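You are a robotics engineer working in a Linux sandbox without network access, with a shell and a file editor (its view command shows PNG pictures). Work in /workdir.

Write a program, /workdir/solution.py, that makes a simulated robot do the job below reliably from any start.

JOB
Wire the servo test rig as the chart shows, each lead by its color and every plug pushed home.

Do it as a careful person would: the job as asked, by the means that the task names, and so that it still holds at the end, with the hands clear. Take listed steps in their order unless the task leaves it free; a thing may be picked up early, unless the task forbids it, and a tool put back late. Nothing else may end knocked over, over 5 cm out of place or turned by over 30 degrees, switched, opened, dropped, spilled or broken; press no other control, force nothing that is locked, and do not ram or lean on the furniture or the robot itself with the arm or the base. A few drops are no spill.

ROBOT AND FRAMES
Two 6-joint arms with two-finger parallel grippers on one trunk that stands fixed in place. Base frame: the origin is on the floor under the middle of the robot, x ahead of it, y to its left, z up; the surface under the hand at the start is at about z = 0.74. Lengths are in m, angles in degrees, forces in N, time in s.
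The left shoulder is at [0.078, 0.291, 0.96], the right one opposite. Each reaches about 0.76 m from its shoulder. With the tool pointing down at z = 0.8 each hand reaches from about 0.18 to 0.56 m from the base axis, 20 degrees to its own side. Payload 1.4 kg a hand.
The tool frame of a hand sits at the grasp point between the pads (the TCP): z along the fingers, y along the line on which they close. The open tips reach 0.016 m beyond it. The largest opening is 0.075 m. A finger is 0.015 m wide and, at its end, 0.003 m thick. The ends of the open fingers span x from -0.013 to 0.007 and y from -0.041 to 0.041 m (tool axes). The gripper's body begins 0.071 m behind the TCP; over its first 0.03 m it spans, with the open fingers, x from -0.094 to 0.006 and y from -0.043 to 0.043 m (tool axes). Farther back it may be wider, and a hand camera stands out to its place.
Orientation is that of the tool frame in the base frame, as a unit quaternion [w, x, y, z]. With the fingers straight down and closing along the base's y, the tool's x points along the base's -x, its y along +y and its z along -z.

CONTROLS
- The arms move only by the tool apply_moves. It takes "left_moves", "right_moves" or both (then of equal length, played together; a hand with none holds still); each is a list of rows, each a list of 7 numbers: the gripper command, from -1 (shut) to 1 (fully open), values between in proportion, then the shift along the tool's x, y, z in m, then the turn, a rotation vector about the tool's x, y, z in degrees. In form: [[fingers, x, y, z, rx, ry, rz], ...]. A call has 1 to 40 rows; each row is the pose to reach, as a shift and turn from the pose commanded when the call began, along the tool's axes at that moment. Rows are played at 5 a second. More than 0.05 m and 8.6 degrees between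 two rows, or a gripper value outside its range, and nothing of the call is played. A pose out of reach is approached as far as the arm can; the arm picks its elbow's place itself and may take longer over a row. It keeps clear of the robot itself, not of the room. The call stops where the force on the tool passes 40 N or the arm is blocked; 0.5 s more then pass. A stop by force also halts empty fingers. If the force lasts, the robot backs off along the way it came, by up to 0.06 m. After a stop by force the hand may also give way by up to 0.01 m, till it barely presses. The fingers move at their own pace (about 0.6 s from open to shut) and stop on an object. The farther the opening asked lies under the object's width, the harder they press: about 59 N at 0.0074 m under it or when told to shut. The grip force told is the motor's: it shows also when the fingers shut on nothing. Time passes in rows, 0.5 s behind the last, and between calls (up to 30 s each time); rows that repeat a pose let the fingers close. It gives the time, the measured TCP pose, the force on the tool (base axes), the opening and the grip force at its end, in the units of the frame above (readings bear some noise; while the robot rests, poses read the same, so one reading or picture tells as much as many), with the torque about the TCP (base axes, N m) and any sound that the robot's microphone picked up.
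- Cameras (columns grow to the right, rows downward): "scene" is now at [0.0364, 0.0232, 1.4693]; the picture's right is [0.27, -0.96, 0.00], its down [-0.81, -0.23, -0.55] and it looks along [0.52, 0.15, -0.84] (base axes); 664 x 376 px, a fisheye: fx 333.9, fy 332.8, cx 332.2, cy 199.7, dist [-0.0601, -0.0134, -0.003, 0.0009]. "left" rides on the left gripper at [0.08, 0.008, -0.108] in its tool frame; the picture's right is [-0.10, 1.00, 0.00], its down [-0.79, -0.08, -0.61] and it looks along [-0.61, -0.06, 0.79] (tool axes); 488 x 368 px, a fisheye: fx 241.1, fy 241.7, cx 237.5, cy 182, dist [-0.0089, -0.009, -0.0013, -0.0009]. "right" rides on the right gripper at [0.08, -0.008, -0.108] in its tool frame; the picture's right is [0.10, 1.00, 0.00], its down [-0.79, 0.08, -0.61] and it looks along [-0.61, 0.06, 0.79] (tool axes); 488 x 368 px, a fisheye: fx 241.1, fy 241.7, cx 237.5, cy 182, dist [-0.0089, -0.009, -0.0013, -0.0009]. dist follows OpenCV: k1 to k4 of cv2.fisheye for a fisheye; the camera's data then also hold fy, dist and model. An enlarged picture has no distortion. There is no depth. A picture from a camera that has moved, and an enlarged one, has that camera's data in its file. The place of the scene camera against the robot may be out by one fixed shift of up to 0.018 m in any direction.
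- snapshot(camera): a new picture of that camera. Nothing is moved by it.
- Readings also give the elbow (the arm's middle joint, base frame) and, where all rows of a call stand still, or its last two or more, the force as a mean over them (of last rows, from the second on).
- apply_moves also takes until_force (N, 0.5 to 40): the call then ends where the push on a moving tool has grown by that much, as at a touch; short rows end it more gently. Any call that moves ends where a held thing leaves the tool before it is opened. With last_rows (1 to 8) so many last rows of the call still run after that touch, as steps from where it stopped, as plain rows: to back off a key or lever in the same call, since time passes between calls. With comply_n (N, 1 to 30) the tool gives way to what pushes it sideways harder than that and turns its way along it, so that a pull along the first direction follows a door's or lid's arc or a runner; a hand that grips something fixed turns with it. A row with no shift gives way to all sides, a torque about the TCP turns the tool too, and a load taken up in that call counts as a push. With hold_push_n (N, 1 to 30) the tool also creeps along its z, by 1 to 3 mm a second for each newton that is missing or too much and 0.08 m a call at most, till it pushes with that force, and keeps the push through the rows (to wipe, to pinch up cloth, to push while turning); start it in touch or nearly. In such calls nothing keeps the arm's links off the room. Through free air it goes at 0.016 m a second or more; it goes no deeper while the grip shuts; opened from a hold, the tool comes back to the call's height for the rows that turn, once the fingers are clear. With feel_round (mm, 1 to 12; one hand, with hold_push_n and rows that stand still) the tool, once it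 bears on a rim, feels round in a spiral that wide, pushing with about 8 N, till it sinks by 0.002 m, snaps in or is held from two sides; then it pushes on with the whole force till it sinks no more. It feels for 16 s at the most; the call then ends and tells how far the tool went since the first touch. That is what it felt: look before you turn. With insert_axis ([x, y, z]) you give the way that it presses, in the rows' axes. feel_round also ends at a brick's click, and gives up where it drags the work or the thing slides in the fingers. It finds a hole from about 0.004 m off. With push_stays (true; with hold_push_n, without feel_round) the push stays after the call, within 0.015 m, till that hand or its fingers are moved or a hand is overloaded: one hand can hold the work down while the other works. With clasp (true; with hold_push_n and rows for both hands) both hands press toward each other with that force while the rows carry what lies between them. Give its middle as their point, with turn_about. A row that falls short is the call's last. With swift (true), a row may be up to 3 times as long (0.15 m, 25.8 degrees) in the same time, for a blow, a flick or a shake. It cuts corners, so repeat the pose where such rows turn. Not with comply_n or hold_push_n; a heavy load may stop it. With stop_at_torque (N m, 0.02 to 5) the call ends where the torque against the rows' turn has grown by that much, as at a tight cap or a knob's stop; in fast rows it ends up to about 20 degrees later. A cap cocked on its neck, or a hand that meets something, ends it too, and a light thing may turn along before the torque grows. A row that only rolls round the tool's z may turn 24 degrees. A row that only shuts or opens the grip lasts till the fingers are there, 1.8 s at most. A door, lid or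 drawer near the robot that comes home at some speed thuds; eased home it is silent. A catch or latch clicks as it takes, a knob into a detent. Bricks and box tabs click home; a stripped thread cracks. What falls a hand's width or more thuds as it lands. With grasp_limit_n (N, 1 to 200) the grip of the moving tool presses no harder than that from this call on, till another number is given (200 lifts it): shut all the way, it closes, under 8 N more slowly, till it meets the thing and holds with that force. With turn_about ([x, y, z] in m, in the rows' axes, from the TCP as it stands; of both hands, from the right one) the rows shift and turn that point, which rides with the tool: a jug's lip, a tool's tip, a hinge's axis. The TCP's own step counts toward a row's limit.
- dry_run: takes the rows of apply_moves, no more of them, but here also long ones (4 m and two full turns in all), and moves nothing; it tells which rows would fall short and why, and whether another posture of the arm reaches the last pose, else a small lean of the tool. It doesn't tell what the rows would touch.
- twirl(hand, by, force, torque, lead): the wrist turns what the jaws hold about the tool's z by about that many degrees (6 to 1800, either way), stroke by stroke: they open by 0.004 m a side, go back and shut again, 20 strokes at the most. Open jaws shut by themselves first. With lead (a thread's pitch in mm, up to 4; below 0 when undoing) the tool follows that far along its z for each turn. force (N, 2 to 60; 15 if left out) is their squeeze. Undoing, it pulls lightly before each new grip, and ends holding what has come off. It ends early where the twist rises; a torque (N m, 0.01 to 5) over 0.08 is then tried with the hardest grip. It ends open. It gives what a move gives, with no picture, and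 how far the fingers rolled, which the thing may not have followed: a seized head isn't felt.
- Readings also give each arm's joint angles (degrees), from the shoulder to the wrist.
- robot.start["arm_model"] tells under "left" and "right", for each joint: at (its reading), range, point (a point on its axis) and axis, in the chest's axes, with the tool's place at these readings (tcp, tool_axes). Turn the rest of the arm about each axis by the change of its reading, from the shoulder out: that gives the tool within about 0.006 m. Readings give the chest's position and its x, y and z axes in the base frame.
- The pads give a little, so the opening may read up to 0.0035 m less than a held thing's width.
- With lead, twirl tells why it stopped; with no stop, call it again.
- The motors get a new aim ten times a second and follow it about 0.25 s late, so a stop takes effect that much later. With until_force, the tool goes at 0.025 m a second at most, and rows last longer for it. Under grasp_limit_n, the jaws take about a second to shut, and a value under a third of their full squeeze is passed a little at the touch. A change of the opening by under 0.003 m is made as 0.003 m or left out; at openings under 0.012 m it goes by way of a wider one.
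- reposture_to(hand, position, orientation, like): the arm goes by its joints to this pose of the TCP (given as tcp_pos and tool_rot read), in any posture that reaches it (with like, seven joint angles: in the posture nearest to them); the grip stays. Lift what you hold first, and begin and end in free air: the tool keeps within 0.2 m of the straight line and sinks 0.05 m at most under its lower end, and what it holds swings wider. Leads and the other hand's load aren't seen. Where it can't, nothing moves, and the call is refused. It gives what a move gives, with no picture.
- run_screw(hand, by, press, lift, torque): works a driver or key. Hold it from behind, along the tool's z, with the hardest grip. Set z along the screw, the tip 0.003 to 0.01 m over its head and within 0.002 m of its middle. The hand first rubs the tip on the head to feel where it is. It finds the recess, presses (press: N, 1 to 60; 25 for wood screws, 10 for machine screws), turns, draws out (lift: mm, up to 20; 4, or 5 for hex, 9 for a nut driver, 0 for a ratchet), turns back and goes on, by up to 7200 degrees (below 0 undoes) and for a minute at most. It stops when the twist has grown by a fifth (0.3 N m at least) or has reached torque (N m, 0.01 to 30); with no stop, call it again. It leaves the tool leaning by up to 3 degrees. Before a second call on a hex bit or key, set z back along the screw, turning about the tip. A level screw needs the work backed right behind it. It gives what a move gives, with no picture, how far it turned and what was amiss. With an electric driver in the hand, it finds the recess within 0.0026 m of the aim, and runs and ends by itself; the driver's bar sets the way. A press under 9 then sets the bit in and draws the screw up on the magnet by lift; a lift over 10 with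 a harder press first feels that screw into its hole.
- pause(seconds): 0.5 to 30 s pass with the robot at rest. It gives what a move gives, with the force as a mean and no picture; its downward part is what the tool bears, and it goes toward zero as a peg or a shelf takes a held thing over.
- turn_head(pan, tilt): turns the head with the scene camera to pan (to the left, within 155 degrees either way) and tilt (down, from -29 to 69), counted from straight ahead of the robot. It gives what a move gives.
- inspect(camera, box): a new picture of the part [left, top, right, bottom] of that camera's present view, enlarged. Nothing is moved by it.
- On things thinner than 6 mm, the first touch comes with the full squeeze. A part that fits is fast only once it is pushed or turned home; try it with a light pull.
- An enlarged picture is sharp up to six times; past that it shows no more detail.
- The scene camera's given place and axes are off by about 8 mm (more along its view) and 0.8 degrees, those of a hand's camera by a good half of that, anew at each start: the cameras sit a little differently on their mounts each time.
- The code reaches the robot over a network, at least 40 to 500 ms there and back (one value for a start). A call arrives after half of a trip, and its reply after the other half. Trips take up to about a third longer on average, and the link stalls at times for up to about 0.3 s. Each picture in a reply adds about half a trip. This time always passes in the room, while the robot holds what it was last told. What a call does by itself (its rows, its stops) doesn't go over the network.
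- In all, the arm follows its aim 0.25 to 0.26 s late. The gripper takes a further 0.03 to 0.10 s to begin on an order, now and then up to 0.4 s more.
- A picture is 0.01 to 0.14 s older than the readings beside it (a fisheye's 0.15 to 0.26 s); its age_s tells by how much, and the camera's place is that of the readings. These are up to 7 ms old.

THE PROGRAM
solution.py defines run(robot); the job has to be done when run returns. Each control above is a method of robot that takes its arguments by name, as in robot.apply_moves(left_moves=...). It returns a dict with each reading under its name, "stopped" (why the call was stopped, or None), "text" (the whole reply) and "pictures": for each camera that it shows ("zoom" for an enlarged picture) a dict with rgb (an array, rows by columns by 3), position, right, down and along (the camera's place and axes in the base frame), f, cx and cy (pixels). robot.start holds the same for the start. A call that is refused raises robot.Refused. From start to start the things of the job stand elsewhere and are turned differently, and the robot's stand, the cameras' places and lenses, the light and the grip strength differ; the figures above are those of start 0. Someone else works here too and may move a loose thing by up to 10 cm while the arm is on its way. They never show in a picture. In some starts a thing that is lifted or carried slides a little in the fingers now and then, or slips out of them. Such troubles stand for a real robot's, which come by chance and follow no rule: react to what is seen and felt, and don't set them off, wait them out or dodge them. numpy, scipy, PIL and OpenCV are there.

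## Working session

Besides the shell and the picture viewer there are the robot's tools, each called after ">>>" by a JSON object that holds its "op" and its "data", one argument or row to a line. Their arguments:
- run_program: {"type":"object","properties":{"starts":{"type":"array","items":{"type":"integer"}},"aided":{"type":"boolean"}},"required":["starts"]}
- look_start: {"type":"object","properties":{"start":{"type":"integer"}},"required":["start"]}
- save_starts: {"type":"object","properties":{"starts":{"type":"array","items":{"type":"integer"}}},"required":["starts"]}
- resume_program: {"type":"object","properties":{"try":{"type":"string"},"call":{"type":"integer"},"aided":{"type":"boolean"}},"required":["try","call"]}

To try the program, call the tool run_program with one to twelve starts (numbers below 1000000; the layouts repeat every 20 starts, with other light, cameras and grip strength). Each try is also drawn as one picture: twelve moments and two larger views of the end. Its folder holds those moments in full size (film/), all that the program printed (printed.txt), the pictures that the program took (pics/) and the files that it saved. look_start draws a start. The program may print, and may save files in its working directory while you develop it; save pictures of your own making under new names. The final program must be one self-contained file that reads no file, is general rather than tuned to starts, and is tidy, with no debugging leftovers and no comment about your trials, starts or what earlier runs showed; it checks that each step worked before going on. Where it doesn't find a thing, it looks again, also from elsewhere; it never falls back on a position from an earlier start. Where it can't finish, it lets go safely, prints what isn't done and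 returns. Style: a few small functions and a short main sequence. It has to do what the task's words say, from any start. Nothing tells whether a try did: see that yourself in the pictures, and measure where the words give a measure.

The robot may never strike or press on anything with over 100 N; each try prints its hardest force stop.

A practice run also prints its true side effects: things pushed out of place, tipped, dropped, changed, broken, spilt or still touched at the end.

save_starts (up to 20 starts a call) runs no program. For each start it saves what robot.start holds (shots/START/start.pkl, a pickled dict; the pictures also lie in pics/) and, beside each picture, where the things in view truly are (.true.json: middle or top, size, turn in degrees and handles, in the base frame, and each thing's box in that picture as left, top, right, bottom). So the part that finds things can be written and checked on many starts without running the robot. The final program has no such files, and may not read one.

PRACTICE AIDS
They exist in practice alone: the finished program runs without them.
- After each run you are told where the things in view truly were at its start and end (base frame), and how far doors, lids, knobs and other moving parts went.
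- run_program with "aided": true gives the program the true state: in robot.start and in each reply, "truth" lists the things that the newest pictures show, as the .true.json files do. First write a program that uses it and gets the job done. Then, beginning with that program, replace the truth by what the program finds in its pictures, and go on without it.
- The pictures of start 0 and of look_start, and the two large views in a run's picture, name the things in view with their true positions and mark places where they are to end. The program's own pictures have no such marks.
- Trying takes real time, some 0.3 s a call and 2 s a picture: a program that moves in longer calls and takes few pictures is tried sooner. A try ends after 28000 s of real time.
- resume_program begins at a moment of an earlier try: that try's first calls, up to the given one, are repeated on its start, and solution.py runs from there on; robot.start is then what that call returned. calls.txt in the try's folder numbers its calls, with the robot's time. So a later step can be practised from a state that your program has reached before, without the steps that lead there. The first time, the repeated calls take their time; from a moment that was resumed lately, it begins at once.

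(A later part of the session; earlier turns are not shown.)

View /workdir/tmp/b.png

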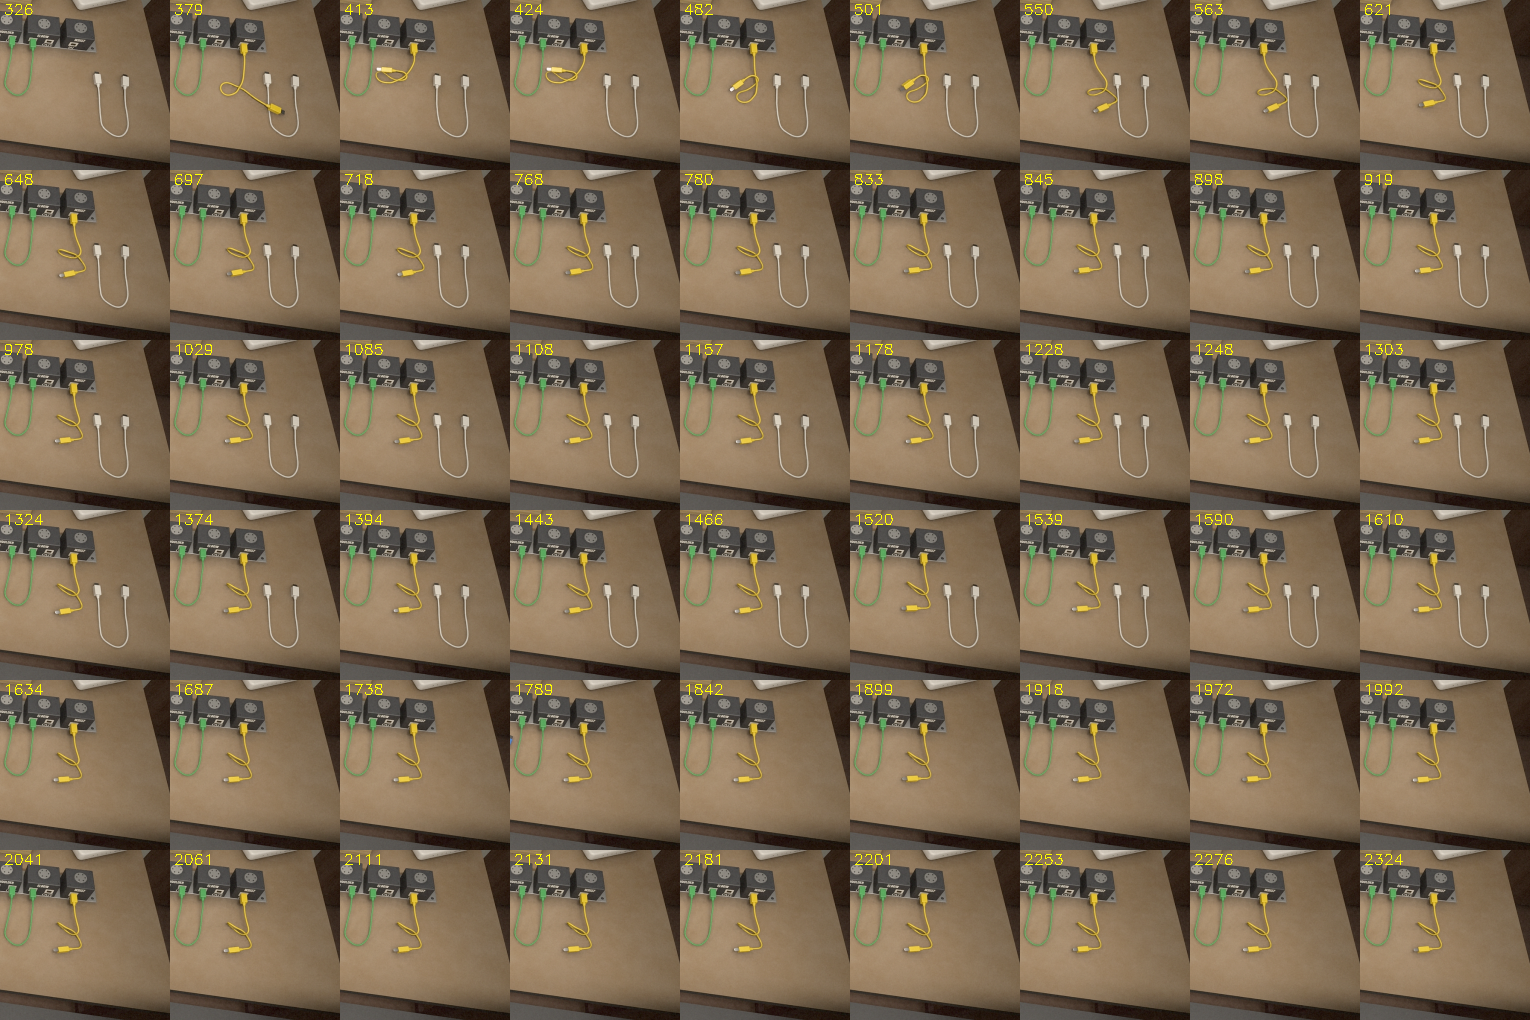

